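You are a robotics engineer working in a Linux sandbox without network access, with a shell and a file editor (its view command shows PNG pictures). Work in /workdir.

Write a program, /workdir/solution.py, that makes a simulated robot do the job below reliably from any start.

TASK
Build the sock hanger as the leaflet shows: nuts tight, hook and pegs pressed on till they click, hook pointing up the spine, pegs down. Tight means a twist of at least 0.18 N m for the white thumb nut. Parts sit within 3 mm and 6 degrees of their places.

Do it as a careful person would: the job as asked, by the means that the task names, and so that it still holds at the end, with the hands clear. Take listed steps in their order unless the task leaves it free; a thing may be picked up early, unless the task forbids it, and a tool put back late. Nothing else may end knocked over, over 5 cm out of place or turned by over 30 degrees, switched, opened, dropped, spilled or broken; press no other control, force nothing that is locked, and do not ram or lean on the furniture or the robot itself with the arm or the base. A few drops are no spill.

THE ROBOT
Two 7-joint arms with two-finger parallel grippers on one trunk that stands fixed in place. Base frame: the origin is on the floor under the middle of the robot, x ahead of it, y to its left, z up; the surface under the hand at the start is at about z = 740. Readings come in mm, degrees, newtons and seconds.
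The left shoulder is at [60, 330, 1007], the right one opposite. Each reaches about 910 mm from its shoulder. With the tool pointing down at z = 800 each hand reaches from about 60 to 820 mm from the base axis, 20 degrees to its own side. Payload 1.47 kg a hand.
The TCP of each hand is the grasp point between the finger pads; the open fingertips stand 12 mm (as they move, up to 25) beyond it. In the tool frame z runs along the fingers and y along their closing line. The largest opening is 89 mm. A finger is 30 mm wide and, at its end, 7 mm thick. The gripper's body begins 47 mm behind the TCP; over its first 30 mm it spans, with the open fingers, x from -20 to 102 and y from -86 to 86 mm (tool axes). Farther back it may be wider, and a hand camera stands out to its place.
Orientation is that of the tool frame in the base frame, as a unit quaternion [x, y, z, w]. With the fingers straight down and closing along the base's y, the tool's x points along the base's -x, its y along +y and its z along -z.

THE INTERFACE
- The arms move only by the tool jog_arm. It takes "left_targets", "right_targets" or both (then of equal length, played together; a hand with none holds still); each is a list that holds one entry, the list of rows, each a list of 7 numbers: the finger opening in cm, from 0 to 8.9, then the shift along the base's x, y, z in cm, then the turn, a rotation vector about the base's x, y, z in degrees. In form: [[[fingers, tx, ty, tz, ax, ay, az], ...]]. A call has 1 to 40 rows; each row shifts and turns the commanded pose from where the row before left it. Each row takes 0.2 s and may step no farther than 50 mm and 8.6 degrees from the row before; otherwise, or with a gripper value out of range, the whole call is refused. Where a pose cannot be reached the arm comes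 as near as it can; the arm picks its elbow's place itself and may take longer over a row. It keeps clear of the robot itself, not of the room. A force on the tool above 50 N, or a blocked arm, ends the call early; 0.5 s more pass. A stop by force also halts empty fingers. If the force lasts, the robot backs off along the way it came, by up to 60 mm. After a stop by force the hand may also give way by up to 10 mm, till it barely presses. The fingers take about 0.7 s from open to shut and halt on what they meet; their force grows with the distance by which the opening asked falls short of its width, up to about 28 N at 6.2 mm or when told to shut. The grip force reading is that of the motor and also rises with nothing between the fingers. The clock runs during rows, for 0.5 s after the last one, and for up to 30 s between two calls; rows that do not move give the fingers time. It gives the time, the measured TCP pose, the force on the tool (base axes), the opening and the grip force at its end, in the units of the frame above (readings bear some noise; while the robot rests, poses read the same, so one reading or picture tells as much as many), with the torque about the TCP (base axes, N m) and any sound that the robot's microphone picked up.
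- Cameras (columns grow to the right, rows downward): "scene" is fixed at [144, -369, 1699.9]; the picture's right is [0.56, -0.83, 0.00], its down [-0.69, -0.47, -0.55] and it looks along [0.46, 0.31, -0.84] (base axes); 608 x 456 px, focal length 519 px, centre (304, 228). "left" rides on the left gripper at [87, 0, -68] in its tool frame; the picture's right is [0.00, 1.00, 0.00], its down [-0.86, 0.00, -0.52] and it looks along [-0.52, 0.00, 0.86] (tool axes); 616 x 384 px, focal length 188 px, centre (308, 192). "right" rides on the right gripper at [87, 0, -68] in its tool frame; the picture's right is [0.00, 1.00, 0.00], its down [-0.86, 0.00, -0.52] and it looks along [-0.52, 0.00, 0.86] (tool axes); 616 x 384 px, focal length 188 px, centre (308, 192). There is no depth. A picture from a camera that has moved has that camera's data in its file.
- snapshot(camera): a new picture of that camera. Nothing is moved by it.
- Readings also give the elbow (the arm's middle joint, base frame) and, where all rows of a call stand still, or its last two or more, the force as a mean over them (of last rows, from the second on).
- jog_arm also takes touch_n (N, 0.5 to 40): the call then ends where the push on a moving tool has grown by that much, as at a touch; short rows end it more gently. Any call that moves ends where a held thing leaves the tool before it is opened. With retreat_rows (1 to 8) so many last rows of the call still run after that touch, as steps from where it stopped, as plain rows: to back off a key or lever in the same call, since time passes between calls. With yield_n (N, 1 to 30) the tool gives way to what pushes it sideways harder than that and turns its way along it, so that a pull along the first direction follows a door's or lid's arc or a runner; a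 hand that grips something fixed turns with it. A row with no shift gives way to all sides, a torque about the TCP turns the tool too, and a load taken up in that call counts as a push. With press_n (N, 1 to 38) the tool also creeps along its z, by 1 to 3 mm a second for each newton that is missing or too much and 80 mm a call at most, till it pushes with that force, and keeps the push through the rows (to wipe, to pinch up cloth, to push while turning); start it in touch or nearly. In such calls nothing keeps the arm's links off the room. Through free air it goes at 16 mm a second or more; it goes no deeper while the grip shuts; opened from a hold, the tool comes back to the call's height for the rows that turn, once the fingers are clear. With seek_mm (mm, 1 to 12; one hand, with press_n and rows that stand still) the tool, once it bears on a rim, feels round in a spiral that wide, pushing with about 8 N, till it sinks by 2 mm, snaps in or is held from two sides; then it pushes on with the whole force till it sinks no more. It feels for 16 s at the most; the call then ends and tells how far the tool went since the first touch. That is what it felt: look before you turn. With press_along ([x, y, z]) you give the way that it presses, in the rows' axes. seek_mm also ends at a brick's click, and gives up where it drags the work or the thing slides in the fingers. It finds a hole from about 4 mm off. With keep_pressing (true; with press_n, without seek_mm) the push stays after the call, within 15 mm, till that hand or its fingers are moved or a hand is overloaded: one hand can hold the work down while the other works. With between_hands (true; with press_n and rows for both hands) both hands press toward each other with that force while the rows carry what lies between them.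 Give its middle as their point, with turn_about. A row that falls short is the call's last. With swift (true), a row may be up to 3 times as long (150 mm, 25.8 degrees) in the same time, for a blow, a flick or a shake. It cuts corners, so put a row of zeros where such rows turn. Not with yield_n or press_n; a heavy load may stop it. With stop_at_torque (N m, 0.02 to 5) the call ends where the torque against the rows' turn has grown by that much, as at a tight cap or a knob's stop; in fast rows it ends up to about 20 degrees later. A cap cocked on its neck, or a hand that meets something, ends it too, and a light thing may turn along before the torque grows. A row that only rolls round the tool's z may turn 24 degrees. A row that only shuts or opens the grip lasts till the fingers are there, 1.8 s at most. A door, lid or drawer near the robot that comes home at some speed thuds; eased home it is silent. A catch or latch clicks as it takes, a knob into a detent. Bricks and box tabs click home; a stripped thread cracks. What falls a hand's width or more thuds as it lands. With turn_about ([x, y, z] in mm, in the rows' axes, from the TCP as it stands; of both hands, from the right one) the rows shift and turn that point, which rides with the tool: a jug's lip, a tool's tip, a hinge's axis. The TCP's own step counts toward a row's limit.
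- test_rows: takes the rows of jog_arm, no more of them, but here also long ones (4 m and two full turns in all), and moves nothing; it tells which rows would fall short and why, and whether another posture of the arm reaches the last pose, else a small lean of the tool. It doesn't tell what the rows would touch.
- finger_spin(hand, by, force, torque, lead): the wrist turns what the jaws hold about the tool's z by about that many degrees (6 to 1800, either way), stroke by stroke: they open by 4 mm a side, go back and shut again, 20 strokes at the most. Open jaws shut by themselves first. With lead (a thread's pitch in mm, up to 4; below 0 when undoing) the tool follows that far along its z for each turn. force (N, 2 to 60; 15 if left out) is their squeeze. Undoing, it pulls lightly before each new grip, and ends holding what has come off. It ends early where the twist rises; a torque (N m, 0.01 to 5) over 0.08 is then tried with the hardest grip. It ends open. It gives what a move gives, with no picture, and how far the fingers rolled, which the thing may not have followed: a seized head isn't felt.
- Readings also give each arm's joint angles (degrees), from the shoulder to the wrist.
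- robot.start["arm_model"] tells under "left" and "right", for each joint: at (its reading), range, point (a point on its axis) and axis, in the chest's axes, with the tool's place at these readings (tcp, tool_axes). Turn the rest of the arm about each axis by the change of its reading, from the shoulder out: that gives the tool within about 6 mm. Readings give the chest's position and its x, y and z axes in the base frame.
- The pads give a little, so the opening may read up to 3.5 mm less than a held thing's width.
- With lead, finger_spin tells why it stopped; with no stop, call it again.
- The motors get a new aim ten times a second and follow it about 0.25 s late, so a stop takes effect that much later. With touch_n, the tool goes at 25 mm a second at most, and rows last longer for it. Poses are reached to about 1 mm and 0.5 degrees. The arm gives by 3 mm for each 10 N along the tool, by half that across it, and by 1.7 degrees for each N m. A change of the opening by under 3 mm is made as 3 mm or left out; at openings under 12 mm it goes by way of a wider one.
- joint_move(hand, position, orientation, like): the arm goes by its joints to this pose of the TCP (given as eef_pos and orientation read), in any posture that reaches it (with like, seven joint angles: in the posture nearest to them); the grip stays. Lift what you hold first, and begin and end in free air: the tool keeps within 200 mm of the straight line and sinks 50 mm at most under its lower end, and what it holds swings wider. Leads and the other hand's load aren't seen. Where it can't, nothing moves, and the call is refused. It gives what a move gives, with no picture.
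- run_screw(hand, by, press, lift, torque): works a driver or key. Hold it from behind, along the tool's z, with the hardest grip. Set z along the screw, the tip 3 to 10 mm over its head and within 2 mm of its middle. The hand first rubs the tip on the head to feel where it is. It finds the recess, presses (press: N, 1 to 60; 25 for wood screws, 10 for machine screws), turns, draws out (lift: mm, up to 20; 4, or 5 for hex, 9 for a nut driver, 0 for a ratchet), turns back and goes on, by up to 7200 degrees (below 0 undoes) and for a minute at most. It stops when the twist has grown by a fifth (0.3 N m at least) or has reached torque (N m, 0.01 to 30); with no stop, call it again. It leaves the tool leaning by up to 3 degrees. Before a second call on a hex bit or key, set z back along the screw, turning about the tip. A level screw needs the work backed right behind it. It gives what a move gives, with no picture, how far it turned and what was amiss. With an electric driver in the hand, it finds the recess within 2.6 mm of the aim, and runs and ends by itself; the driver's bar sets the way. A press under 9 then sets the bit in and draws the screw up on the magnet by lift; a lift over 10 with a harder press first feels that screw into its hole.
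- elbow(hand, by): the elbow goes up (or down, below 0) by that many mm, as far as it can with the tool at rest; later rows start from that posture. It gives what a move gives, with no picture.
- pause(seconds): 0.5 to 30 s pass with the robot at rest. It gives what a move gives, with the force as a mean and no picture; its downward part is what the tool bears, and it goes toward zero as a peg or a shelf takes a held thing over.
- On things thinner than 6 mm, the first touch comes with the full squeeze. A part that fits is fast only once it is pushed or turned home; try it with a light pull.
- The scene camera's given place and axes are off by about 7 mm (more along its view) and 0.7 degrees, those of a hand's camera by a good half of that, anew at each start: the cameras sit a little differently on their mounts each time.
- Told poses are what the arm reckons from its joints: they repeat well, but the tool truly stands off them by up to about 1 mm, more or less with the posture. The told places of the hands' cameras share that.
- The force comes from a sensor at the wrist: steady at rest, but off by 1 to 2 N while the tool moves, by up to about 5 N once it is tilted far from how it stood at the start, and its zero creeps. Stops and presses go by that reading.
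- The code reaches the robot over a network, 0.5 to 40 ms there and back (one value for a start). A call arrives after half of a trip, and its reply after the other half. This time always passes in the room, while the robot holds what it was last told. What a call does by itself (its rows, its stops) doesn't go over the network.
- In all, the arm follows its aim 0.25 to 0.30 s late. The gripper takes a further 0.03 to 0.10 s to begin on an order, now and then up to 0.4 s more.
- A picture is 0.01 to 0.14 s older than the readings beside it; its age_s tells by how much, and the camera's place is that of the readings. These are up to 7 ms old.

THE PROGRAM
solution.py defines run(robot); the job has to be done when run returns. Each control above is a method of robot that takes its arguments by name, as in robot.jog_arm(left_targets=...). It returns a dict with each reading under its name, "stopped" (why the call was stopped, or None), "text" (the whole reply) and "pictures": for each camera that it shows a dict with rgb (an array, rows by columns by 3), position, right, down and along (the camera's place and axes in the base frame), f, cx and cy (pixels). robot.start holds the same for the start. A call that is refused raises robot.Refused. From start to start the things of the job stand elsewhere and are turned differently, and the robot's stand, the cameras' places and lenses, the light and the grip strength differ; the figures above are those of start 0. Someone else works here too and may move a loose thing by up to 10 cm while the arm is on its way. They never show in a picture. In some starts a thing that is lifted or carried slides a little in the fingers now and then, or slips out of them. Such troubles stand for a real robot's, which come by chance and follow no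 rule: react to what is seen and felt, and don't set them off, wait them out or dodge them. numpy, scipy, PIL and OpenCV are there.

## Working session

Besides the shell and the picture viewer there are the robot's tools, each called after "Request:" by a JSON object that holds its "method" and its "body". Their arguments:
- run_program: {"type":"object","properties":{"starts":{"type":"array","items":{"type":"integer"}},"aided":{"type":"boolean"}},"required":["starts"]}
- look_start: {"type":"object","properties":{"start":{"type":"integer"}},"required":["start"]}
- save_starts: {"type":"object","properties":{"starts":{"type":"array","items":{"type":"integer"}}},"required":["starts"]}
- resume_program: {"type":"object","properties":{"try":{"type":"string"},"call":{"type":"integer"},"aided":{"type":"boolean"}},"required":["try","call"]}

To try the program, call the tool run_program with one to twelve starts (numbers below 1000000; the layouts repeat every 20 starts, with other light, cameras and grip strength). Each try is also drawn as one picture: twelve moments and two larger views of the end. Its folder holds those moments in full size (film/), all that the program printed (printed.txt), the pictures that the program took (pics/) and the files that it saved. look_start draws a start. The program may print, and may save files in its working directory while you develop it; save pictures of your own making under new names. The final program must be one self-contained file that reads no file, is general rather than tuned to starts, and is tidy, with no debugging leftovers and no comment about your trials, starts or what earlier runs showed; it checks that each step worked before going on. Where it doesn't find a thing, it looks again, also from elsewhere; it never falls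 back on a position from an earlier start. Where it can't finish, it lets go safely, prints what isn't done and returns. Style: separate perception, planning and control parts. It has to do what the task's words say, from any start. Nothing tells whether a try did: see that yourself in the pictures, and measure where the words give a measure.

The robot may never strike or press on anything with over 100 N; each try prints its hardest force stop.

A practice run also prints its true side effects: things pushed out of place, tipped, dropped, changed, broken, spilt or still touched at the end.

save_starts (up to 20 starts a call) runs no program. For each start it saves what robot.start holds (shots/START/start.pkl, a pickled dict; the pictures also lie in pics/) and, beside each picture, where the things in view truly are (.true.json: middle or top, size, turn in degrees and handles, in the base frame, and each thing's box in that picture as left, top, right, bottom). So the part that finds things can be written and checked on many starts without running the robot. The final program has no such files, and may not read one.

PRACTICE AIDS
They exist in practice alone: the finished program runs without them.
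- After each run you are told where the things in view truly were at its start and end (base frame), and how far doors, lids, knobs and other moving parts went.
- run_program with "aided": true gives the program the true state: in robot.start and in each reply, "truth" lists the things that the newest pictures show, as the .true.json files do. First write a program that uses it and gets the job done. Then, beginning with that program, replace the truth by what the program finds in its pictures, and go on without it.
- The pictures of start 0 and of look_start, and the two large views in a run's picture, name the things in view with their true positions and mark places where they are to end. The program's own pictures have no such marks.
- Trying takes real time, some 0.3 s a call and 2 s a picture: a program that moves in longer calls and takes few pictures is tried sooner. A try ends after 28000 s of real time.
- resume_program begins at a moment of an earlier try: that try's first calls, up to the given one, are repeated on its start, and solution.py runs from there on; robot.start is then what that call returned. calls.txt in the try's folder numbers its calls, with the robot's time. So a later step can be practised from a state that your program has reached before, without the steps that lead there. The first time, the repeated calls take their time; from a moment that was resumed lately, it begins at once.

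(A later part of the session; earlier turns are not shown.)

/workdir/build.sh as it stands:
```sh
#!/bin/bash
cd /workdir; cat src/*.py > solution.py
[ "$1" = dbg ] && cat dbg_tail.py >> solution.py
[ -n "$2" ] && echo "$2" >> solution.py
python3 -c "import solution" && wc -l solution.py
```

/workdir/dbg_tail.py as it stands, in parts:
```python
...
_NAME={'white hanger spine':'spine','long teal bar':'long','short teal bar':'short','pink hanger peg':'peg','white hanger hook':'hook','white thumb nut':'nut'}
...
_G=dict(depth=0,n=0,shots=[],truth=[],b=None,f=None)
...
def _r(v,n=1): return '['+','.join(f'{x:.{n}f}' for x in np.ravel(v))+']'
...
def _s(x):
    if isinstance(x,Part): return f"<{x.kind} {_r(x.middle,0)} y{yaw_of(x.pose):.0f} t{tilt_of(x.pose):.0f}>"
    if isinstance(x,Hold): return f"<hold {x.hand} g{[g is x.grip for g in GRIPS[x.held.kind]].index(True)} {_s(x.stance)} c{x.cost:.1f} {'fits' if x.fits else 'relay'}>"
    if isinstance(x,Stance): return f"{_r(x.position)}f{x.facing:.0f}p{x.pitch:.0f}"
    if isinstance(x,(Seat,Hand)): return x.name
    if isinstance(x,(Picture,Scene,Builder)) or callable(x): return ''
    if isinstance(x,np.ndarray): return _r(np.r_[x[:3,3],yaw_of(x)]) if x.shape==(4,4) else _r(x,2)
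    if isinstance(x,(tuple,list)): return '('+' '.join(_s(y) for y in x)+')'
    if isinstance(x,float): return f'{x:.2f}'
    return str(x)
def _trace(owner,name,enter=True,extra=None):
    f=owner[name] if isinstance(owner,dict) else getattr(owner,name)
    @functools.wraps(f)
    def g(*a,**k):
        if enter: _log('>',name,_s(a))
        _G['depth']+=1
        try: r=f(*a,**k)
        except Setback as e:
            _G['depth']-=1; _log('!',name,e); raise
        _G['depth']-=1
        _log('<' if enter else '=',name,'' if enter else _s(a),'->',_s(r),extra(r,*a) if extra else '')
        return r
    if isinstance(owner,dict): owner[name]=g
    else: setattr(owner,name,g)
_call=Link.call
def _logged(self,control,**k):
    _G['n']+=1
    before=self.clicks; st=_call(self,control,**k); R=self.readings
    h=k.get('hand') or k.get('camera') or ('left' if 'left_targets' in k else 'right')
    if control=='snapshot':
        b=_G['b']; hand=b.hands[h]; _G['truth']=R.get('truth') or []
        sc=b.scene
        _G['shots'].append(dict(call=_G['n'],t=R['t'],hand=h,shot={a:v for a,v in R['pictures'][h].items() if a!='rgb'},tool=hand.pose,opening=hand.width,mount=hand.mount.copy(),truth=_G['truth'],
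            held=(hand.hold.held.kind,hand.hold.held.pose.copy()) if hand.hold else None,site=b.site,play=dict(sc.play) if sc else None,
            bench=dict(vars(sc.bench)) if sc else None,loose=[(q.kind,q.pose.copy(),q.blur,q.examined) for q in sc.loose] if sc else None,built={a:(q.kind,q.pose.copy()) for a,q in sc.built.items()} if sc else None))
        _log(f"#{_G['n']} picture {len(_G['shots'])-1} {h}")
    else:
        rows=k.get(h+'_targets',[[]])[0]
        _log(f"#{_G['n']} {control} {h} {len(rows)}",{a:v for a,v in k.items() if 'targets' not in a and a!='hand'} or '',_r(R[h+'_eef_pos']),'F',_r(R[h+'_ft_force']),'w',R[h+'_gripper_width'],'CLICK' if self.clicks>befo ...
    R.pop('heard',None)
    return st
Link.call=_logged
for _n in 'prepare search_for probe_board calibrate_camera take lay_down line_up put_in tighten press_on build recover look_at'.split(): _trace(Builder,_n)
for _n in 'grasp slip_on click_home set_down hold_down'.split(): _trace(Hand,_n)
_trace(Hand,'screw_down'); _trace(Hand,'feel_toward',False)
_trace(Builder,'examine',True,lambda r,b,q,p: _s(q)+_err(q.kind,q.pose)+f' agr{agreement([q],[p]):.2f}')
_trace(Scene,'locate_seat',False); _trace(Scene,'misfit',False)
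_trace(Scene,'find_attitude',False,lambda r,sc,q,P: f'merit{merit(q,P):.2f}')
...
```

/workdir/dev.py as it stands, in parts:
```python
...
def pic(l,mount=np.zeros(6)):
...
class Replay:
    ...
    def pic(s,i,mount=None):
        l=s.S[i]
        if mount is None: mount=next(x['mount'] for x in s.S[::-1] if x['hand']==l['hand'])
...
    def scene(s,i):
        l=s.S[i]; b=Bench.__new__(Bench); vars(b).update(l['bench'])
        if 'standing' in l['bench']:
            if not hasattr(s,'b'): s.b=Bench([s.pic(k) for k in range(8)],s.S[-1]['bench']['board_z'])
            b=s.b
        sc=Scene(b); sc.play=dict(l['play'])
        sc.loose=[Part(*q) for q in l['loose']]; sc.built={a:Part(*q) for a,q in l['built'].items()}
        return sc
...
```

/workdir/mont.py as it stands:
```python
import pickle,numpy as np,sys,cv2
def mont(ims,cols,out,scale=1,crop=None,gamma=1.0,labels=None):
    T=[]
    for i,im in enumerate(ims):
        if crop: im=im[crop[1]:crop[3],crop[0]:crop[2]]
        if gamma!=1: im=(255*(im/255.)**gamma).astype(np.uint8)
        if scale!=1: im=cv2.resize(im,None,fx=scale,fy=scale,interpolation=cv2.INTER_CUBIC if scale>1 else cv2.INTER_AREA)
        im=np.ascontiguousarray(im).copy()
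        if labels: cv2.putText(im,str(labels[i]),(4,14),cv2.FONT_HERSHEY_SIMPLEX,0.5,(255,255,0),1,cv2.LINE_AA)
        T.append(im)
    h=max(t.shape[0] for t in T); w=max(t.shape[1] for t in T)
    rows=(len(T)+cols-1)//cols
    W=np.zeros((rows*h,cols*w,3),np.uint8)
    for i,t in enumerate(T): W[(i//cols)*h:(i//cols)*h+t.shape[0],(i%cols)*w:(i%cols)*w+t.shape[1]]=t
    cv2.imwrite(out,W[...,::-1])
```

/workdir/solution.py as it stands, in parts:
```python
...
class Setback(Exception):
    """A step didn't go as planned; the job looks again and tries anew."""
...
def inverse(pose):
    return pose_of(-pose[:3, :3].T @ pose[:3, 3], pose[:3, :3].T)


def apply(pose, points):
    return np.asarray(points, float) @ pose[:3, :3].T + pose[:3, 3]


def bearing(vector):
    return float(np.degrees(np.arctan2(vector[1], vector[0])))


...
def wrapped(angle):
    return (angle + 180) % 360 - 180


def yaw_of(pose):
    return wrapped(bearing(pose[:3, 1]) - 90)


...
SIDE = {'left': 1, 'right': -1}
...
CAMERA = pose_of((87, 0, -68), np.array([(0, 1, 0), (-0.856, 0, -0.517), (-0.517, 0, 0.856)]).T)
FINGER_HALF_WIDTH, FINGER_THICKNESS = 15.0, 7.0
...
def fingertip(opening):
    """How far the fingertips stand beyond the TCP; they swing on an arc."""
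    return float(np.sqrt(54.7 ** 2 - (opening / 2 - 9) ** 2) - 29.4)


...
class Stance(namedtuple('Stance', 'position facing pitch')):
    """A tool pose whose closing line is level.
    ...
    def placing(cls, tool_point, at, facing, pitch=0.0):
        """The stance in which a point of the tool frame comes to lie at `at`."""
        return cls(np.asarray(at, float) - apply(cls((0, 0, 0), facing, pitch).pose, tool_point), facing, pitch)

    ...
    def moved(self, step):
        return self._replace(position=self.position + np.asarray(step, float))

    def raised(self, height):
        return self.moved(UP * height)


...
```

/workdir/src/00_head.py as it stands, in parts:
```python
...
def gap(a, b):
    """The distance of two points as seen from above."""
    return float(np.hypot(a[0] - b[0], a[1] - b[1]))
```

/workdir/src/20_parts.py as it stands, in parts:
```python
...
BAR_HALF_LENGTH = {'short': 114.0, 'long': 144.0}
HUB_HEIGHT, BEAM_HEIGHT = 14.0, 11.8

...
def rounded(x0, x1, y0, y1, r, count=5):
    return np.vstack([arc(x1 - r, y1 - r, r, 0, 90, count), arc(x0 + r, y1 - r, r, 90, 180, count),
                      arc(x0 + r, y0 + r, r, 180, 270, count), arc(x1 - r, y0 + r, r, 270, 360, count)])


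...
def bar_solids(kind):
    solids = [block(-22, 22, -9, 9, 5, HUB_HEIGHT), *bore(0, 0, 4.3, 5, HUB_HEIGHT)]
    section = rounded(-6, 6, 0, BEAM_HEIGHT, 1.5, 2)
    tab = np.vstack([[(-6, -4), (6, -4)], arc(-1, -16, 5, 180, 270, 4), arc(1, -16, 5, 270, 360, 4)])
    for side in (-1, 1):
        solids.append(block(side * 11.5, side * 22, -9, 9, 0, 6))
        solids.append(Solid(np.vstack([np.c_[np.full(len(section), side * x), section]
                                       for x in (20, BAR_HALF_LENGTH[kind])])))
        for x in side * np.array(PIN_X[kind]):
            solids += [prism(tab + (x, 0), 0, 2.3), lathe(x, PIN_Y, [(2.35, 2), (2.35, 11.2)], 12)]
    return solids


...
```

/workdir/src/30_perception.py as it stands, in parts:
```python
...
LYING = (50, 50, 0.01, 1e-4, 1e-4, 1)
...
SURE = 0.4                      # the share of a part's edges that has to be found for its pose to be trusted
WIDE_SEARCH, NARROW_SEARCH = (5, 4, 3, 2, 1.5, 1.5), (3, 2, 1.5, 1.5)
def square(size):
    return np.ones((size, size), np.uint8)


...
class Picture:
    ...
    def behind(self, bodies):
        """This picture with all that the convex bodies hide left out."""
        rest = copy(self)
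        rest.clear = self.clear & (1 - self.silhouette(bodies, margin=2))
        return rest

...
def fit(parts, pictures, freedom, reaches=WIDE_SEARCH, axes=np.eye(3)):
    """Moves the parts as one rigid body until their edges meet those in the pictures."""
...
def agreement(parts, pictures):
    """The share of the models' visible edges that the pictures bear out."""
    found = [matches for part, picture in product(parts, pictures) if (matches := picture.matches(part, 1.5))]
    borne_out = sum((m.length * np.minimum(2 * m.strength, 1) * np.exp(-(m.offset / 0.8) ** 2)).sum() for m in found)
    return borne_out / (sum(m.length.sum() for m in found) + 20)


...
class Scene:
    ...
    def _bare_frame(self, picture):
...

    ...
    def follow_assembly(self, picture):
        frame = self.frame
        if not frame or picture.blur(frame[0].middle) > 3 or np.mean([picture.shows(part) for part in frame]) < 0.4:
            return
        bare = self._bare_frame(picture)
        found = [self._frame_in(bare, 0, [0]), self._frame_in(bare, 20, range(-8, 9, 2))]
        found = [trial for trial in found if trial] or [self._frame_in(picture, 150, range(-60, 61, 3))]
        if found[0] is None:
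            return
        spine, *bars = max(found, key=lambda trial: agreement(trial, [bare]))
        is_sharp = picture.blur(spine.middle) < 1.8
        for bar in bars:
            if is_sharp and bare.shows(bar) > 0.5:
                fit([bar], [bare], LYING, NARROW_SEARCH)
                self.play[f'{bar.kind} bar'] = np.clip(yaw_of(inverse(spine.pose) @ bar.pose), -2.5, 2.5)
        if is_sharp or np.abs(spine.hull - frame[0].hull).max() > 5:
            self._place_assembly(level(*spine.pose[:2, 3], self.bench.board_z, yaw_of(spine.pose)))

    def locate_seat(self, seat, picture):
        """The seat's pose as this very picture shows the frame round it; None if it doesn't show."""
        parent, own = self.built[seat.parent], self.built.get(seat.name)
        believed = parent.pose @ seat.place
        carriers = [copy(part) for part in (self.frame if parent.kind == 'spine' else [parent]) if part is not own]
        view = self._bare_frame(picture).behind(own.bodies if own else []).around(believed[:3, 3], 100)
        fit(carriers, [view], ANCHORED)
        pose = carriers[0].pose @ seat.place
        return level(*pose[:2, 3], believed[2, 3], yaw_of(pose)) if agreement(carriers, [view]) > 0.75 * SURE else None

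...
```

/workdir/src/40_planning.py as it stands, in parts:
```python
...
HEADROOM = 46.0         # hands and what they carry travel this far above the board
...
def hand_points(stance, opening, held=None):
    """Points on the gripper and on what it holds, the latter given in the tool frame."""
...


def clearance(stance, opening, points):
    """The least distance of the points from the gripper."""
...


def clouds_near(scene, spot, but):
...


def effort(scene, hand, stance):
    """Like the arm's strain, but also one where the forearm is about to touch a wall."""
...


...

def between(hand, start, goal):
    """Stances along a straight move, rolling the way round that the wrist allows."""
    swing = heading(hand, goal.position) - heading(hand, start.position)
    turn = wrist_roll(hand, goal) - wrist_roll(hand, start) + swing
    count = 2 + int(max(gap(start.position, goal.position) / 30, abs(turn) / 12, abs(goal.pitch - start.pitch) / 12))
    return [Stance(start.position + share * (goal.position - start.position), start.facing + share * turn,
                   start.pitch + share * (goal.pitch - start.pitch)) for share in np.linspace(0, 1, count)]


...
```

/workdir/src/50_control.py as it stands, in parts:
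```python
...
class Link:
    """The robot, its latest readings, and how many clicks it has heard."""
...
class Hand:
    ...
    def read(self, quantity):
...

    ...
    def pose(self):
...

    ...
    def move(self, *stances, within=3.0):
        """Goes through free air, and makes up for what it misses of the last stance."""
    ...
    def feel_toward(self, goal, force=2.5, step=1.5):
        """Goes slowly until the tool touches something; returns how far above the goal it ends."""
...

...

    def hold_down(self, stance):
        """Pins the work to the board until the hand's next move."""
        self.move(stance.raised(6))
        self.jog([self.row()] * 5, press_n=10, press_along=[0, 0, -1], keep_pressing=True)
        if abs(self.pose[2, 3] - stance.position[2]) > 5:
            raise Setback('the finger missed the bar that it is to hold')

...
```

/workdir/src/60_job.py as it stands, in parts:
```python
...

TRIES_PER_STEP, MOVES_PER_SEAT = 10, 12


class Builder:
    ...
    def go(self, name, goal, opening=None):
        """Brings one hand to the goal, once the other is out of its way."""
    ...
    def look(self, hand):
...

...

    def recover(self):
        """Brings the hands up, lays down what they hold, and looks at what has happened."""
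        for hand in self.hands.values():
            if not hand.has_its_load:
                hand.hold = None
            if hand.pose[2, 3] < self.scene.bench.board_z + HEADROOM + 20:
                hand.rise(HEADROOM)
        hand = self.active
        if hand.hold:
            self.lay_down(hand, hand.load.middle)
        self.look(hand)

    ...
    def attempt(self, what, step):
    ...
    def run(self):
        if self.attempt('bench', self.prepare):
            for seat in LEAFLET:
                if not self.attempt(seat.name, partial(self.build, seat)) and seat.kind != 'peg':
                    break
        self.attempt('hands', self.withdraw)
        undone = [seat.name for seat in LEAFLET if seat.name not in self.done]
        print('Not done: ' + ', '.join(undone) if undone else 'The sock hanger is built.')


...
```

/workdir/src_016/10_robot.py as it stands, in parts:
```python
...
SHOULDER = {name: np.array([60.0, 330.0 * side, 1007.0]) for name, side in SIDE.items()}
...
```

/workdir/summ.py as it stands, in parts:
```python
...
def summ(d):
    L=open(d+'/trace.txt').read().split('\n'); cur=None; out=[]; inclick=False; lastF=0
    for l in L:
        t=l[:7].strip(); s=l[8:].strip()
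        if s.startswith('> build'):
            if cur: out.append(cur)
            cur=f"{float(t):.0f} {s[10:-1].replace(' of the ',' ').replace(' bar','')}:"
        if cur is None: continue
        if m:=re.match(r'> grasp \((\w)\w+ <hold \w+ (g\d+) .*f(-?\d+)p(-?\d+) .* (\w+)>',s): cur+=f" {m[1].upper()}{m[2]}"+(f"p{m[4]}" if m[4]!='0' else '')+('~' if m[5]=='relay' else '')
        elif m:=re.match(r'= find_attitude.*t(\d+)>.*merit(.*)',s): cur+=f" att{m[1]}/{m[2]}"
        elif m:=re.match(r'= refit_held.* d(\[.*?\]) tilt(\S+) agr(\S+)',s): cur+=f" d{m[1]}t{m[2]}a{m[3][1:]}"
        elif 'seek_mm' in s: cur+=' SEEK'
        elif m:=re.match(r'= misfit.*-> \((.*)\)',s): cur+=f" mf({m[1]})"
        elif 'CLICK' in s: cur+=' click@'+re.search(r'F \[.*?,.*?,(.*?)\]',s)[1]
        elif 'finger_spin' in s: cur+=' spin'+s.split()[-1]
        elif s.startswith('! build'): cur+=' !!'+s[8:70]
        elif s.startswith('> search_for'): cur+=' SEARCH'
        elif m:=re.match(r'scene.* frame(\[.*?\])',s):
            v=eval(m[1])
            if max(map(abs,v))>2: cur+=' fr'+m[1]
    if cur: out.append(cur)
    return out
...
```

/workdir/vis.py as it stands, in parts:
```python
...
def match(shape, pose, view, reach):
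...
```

```bash
cd /workdir; python3 - <<'EOF'
import re
def sub(path, old, new):
    s=open(path).read(); assert s.count(old)==1,(path,old,s.count(old)); open(path,'w').write(s.replace(old,new))

sub('src/30_perception.py', "np.clip(yaw_of(inverse(spine.pose) @ bar.pose), -2.5, 2.5)", "np.clip(yaw_of(inverse(spine.pose) @ bar.pose), -3, 3)")
sub('src/30_perception.py', '''    def locate_seat(self, seat, picture):''', '''    def swings(self, picture):
        """By how many degrees each bar is out of square with the spine; None if the picture doesn't tell."""
        bare, frame = self._bare_frame(picture), [copy(part) for part in self.frame]
        fit(frame, [bare], LYING)
        spine, *bars = frame
        between_bars = bare.behind([body for bar in bars for body in bar.bodies])
        for part in frame:
            view = between_bars if part is spine else bare
            fit([part], [view], LYING, NARROW_SEARCH)
            if agreement([part], [view]) < 0.6 * SURE:
                return None
        return {f'{bar.kind} bar': yaw_of(inverse(spine.pose) @ bar.pose) for bar in bars}

    def locate_seat(self, seat, picture):''')

sub('src/40_planning.py', '''def between(hand, start, goal):''', '''def overseeing_stance(scene):
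    """The hand and stance whose camera looks straight down the spine and sees both bars from end to end."""
    spine = scene.built['spine'].pose
    stance = Stance.placing(CAMERA[:3, 3], apply(spine, (0, 40, 165)), bearing(spine[:3, 1]))
    return min(SIDE, key=lambda hand: effort(scene, hand, stance)), stance


def squaring_push(scene, bar, swing):
    """The hand, stance and stroke with which shut fingers push the far end of a swung bar back by that angle."""
    end, run_up = np.sign(swing) * (BAR_HALF_LENGTH[bar.kind] - 8), 5.0
    stance = Stance.placing((-FINGER_HALF_WIDTH, 0, fingertip(0)), apply(bar.pose, (end, BEAM_WIDTH / 2 + run_up, 3)),
                            bearing(bar.pose[:3, 1]))
    stroke = -bar.pose[:3, 1] * (run_up + end * np.radians(swing))
    return min(SIDE, key=lambda hand: effort(scene, hand, stance)), stance, stroke


def between(hand, start, goal):''')
sub('src/20_parts.py', "HUB_HEIGHT, BEAM_HEIGHT = 14.0, 11.8", "HUB_HEIGHT, BEAM_HEIGHT, BEAM_WIDTH = 14.0, 11.8, 12.0")
sub('src/20_parts.py', "section = rounded(-6, 6, 0, BEAM_HEIGHT, 1.5, 2)", "section = rounded(-BEAM_WIDTH / 2, BEAM_WIDTH / 2, 0, BEAM_HEIGHT, 1.5, 2)")

sub('src/50_control.py', '''    def hold_down(self, stance):''', '''    def push_aside(self, stance, stroke):
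        """Comes down into the stance, makes a gentle stroke from there, and leaves the way it came."""
        self.move(stance.raised(22), within=1)
        if self.feel_toward(stance, force=4, step=4) > 3:
            raise Setback('the fingers met something on their way down')
        self.feel_toward(stance.moved(stroke), force=8)
        self.move(stance, stance.raised(HEADROOM))

    def hold_down(self, stance):''')

sub('src/60_job.py', '''    def recover(self):''', '''    def square_up(self):
        """Pushes bars that have swung about their studs square to the spine again."""
        for _ in range(4):
            swings = self.scene.swings(self.look(self.go(*overseeing_stance(self.scene), opening=60)))
            if swings is None:
                raise Setback('the hanger is not to be seen')
            name, swing = max(swings.items(), key=lambda entry: abs(entry[1]))
            if abs(swing) < SQUARE_ENOUGH:
                return
            bar = self.scene.built[name]
            pusher, stance, _ = squaring_push(self.scene, bar, swing)
            self.look(self.go(pusher, stance.raised(HEADROOM), opening=0))
            self.active.push_aside(*squaring_push(self.scene, bar, swing)[1:])
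        print('The bars are left a little out of square.')

    def recover(self):''')
sub('src/60_job.py', '''                    break
        self.attempt('hands', self.withdraw)''', '''                    break
            else:
                self.attempt('bars', self.square_up)
        self.attempt('hands', self.withdraw)''')
sub('src/60_job.py', "TRIES_PER_STEP, MOVES_PER_SEAT = 10, 12\n", "TRIES_PER_STEP, MOVES_PER_SEAT = 10, 12\nSQUARE_ENOUGH = 0.7     # degrees; this keeps the outermost pegs within 2 mm of their places\n")

# debug tail
s=open('dbg_tail.py').read()
s=s.replace("    else: setattr(owner,name,g)\n","    else: setattr(owner,name,staticmethod(g) if isinstance(vars(owner)[name],staticmethod) else g)\n")
s=s.replace("build recover look_at'.split()","build recover aim_at square_up'.split()")
s=s.replace("set_down hold_down'.split()","set_down hold_down swing_to push_aside'.split()")
s=s.replace("_trace(Scene,'locate_seat',False);","_trace(Scene,'swings',False,lambda r,sc,p: _swing_truth()); _trace(Scene,'locate_seat',False);")
s=s.replace("_call=Link.call\n","def _swing_truth():\n    T={_NAME.get(t['name']):t for t in _G['truth']}\n    return str([round(wrapped(T[k]['yaw']-T['spine']['yaw']),1) for k in ('short','long') if k in T and 'spine' in T])\n_call=Link.call\n")
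s=s.replace("'w',R[h+'_gripper_width'],","'w',R[h+'_gripper_width'],'q',_r(R[h+'_joint angles'],0),")
s=s.replace("    if isinstance(x,float): return f'{x:.2f}'\n","    if isinstance(x,float): return f'{x:.2f}'\n    if isinstance(x,dict): return '{'+' '.join(f'{k}:{_s(v)}' for k,v in x.items())+'}'\n")
s=s.replace("{a:v for a,v in k.items() if 'targets' not in a and a!='hand'}","{a:v for a,v in k.items() if 'targets' not in a and a not in ('hand','position','orientation','like')}")
open('dbg_tail.py','w').write(s)
s=open('summ.py').read()
s=s.replace("        elif s.startswith('> search_for')","        elif m:=re.match(r'= swings.*-> (.*)',s): cur+=' SW'+m[1].replace(' bar','')\n        elif s.startswith('> swing_to'): cur+=' J'\n        elif s.startswith('! square_up'): cur+=' !!'+s[12:70]\n        elif s.startswith('> search_for')")
open('summ.py','w').write(s)
EOF
./build.sh dbg; python3 -m pyflakes solution.py 2>/dev/null | head; cat dev.py | head -50
```

```text
2263 solution.py
"""development helpers: loads the sources and replays logged pictures"""
import glob,pickle,time
for f in sorted(glob.glob('/workdir/src/*.py')): exec(compile(open(f).read(),f,'exec'))
from mont import mont
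np.set_printoptions(suppress=True,precision=2,linewidth=200)
NAME={'white hanger spine':'spine','long teal bar':'long','short teal bar':'short','pink hanger peg':'peg','white hanger hook':'hook','white thumb nut':'nut'}
CENTRE=dict(spine=(0,0,13.5),long=(0,-6,7),short=(0,-6,7),peg=(0,-25.7,6),hook=(0,33,8),nut=(0,0,9))
def boxes_of(tool,opening):
    return [apply(tool,np.array(list(product(*b.T)))) for b in gripper_boxes(opening)]
def pic(l,mount=np.zeros(6)):
    return Picture(l,mount,boxes_of(l['tool'],l['opening'])[:8])
def overlay(parts,p,rgb,size=300,pad=12):
    ms=[m for q in parts if (m:=p.matches(q,1.5))]
    if not ms: return np.zeros((10,10,3),np.uint8)
    uv=np.vstack([m.pixels for m in ms])
    x0,y0=np.maximum(uv.min(0)-pad,0).astype(int); x1,y1=(uv.max(0)+pad).astype(int)
    im=(255*(rgb[y0:y1,x0:x1]/255.)**.65).astype(np.uint8); s=size/max(im.shape[:2])
    im=cv2.resize(im,None,fx=s,fy=s,interpolation=cv2.INTER_CUBIC)
    for m in ms:
        for q,o,w in zip(m.pixels,m.offset,m.strength):
            cv2.circle(im,tuple((((q-(x0,y0)+.5)*s-.5)*8).round().astype(int)),7,(0,255,0) if w>.2 and abs(o)<.8 else (255,0,0),-1,cv2.LINE_AA,3)
    return im
def draw_bench(b,parts=(),s=.4):
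    im=np.full((int(1000*s),int(1800*s),3),255,np.uint8)
    X,Y=np.meshgrid(1120-np.arange(im.shape[0])/s,900-np.arange(im.shape[1])/s,indexing='ij'); P=np.dstack([X,Y,0*X+b.table_z])
    im[outside(b.table,P)<0]=(220,190,130); im[outside(b.board,P)<0]=(60,60,70)
    for pl in b.leaflets+b.walls: im[outside(pl,P)<0]//=np.array([1,2,2],np.uint8)
    for q in parts:
        for body in q.bodies: fill(im,np.c_[(900-body[:,1])*s,(1120-body[:,0])*s],dict(pink=(255,60,160),teal=(0,200,180),white=(255,255,255))[q.shape.colour])
    return im
def truths(L):
    T={}
    for l in L:
        for t in l['truth'] or []:
            if t['name'] in NAME: T[t['name'],tuple(np.round(np.array(t['centre'])/6))]=t
    return list(T.values())
def err(q,T):
    c=apply(q.pose,CENTRE[q.kind]); t=min((t for t in T if NAME[t['name']]==q.kind),key=lambda t:gap(t['centre'],c))
    return np.r_[c-t['centre'],0 if q.kind=='nut' else wrapped(yaw_of(q.pose)-t['yaw']),tilt_of(q.pose),t['tilt']]
class Replay:
    def __init__(s,d):
        s.d=d if d.startswith('runs') else sorted(glob.glob(f'runs/*{d}'))[-1]; s.S=pickle.load(open(s.d+'/shots.pkl','rb'))
        s.F=[f for f in sorted(glob.glob(s.d+'/pics/*.png')) if '/000_' not in f]
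        assert len(s.F)==len(s.S),(len(s.F),len(s.S))
    def rgb(s,i): return cv2.imread(s.F[i])[...,::-1]
    def pic(s,i,mount=None):
        l=s.S[i]
        if mount is None: mount=next(x['mount'] for x in s.S[::-1] if x['hand']==l['hand'])
        return Picture(dict(l['shot'],rgb=s.rgb(i)),mount,boxes_of(l['tool'],l['opening'])[:8])
    def scene(s,i):
```

```bash
cd /workdir; cat > t20.py <<'EOF'
from dev import *
import sys
for d in sorted(glob.glob('runs/016_start*')):
    R=Replay(d); l=R.S[-1]
    if not l['built'] or len(l['built'])<12: continue
    sc=R.scene(len(R.S)-1)
    h,st=overseeing_stance(sc); print(d,h,st.position.round(),round(st.facing),'effort',round(effort(sc,h,st),2), 'tip over board',round(hand_points(st,60)[:,2].min()-sc.bench.board_z))
    for n in ('long bar','short bar'):
        for sw in (2.5,-2.5):
            h,st,stroke=squaring_push(sc,sc.built[n],sw); print('   ',n,sw,h,st.position.round(),stroke,round(effort(sc,h,st),2),round(clearance(st,0,clouds_near(sc,st.position,None)),1))
    print(sc.swings(R.pic(len(R.S)-1)))
EOF
python3 t20.py
```

```text
runs/016_start1 left [516.  31. 848.] -2 effort 0 tip over board 76
    long bar 2.5 left [ 523. -105.  778.] [-10.93   0.36  -0.  ] 0 5.0
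    long bar -2.5 left [531. 167. 778.] [-10.93   0.36  -0.  ] 0 5.0
    short bar 2.5 left [610. -78. 778.] [-9.62  0.43 -0.  ] 0 5.0
    short bar -2.5 left [620. 133. 778.] [-9.62  0.43 -0.  ] 0 5.0
None
runs/016_start10 left [460.   4. 847.] -1 effort 0 tip over board 76
    long bar 2.5 left [ 471. -132.  777.] [-10.93  -0.02  -0.  ] 0 5.0
    long bar -2.5 right [471. 140. 777.] [-10.93  -0.02  -0.  ] 0 5.0
    short bar 2.5 left [ 558. -103.  777.] [-9.62  0.08 -0.  ] 0 5.0
    short bar -2.5 left [560. 109. 777.] [-9.62  0.08 -0.  ] 0 5.0
None
runs/016_start11 left [524. -15. 846.] -3 effort 0 tip over board 76
    long bar 2.5 right [ 531. -151.  777.] [-10.93   0.31  -0.  ] 0 5.0
    long bar -2.5 left [539. 121. 777.] [-10.93   0.31  -0.  ] 0 5.0
    short bar 2.5 right [ 615. -127.  777.] [-9.6   0.73 -0.  ] 0 5.0
    short bar -2.5 left [631.  85. 777.] [-9.6   0.73 -0.  ] 0 5.0
{'short bar': -0.24656541098335083, 'long bar': 2.4567164865334234}
runs/016_start13 left [556.   1. 846.] -2 effort 0 tip over board 76
    long bar 2.5 left [ 557. -136.  777.] [-10.91   0.78  -0.  ] 0 5.0
    long bar -2.5 left [577. 136. 777.] [-10.91   0.78  -0.  ] 0 5.0
    short bar 2.5 right [ 650. -108.  777.] [-9.62  0.43 -0.  ] 0 5.0
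    short bar -2.5 left [660. 103. 777.] [-9.62  0.43 -0.  ] 0 5.0
{'short bar': -0.5327698916445911, 'long bar': -2.423824042006231}
runs/016_start14 left [408.   3. 846.] -2 effort 0 tip over board 76
    long bar 2.5 left [ 420. -133.  777.] [-10.93  -0.09  -0.  ] 0 5.0
    long bar -2.5 right [417. 139. 777.] [-10.93  -0.09  -0.  ] 0 5.0
    short bar 2.5 left [ 502. -107.  777.] [-9.62  0.38 -0.  ] 0 5.0
    short bar -2.5 left [511. 105. 777.] [-9.62  0.38 -0.  ] 0 5.0
{'short bar': 0.08106460329400988, 'long bar': 2.7925190320314073}
runs/016_start19 left [553.  -8. 847.] 0 effort 0 tip over board 76
    long bar 2.5 left [ 566. -144.  778.] [-10.93  -0.15  -0.  ] 0 5.0
    long bar -2.5 left [562. 128. 778.] [-10.93  -0.15  -0.  ] 0 5.0
    short bar 2.5 right [ 648. -116.  778.] [-9.62  0.37 -0.  ] 0 5.0
    short bar -2.5 left [656.  96. 778.] [-9.62  0.37 -0.  ] 0 5.0
{'short bar': -0.6997573554105543, 'long bar': 2.0344025047678542}
runs/016_start2 left [514.   2. 848.] -4 effort 0 tip over board 76
    long bar 2.5 left [ 519. -134.  778.] [-10.92   0.47  -0.  ] 0 5.0
    long bar -2.5 left [531. 137. 778.] [-10.92   0.47  -0.  ] 0 5.0
    short bar 2.5 right [ 603. -112.  778.] [-9.59  0.87 -0.  ] 0 5.0
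    short bar -2.5 left [622. 100. 778.] [-9.59  0.87 -0.  ] 0 5.0
None
runs/016_start9 left [568.  -7. 847.] 2 effort 0 tip over board 76
    long bar 2.5 right [ 586. -142.  778.] [-10.92  -0.54  -0.  ] 0 5.0
    long bar -2.5 left [572. 129. 778.] [-10.92  -0.54  -0.  ] 0 5.0
    short bar 2.5 right [ 667. -111.  778.] [-9.63 -0.   -0.  ] 0 5.0
    short bar -2.5 left [667. 101. 778.] [-9.63 -0.   -0.  ] 0 5.0
None
```

```bash
cd /workdir; python3 - <<'EOF'
def sub(path, old, new, n=1):
    s=open(path).read(); assert s.count(old)==n,(path,old,s.count(old)); open(path,'w').write(s.replace(old,new))
sub('src/40_planning.py', "min(SIDE, key=lambda hand: effort(scene, hand, stance))", "handier(scene, stance)", 2)
sub('src/40_planning.py', '''def overseeing_stance(scene):''', '''def handier(scene, stance):
    return min(SIDE, key=lambda hand: effort(scene, hand, stance) + gap(stance.position, SHOULDER[hand]) / 1000)


def overseeing_stance(scene):''')
EOF
./build.sh dbg
```

```text
2267 solution.py
```

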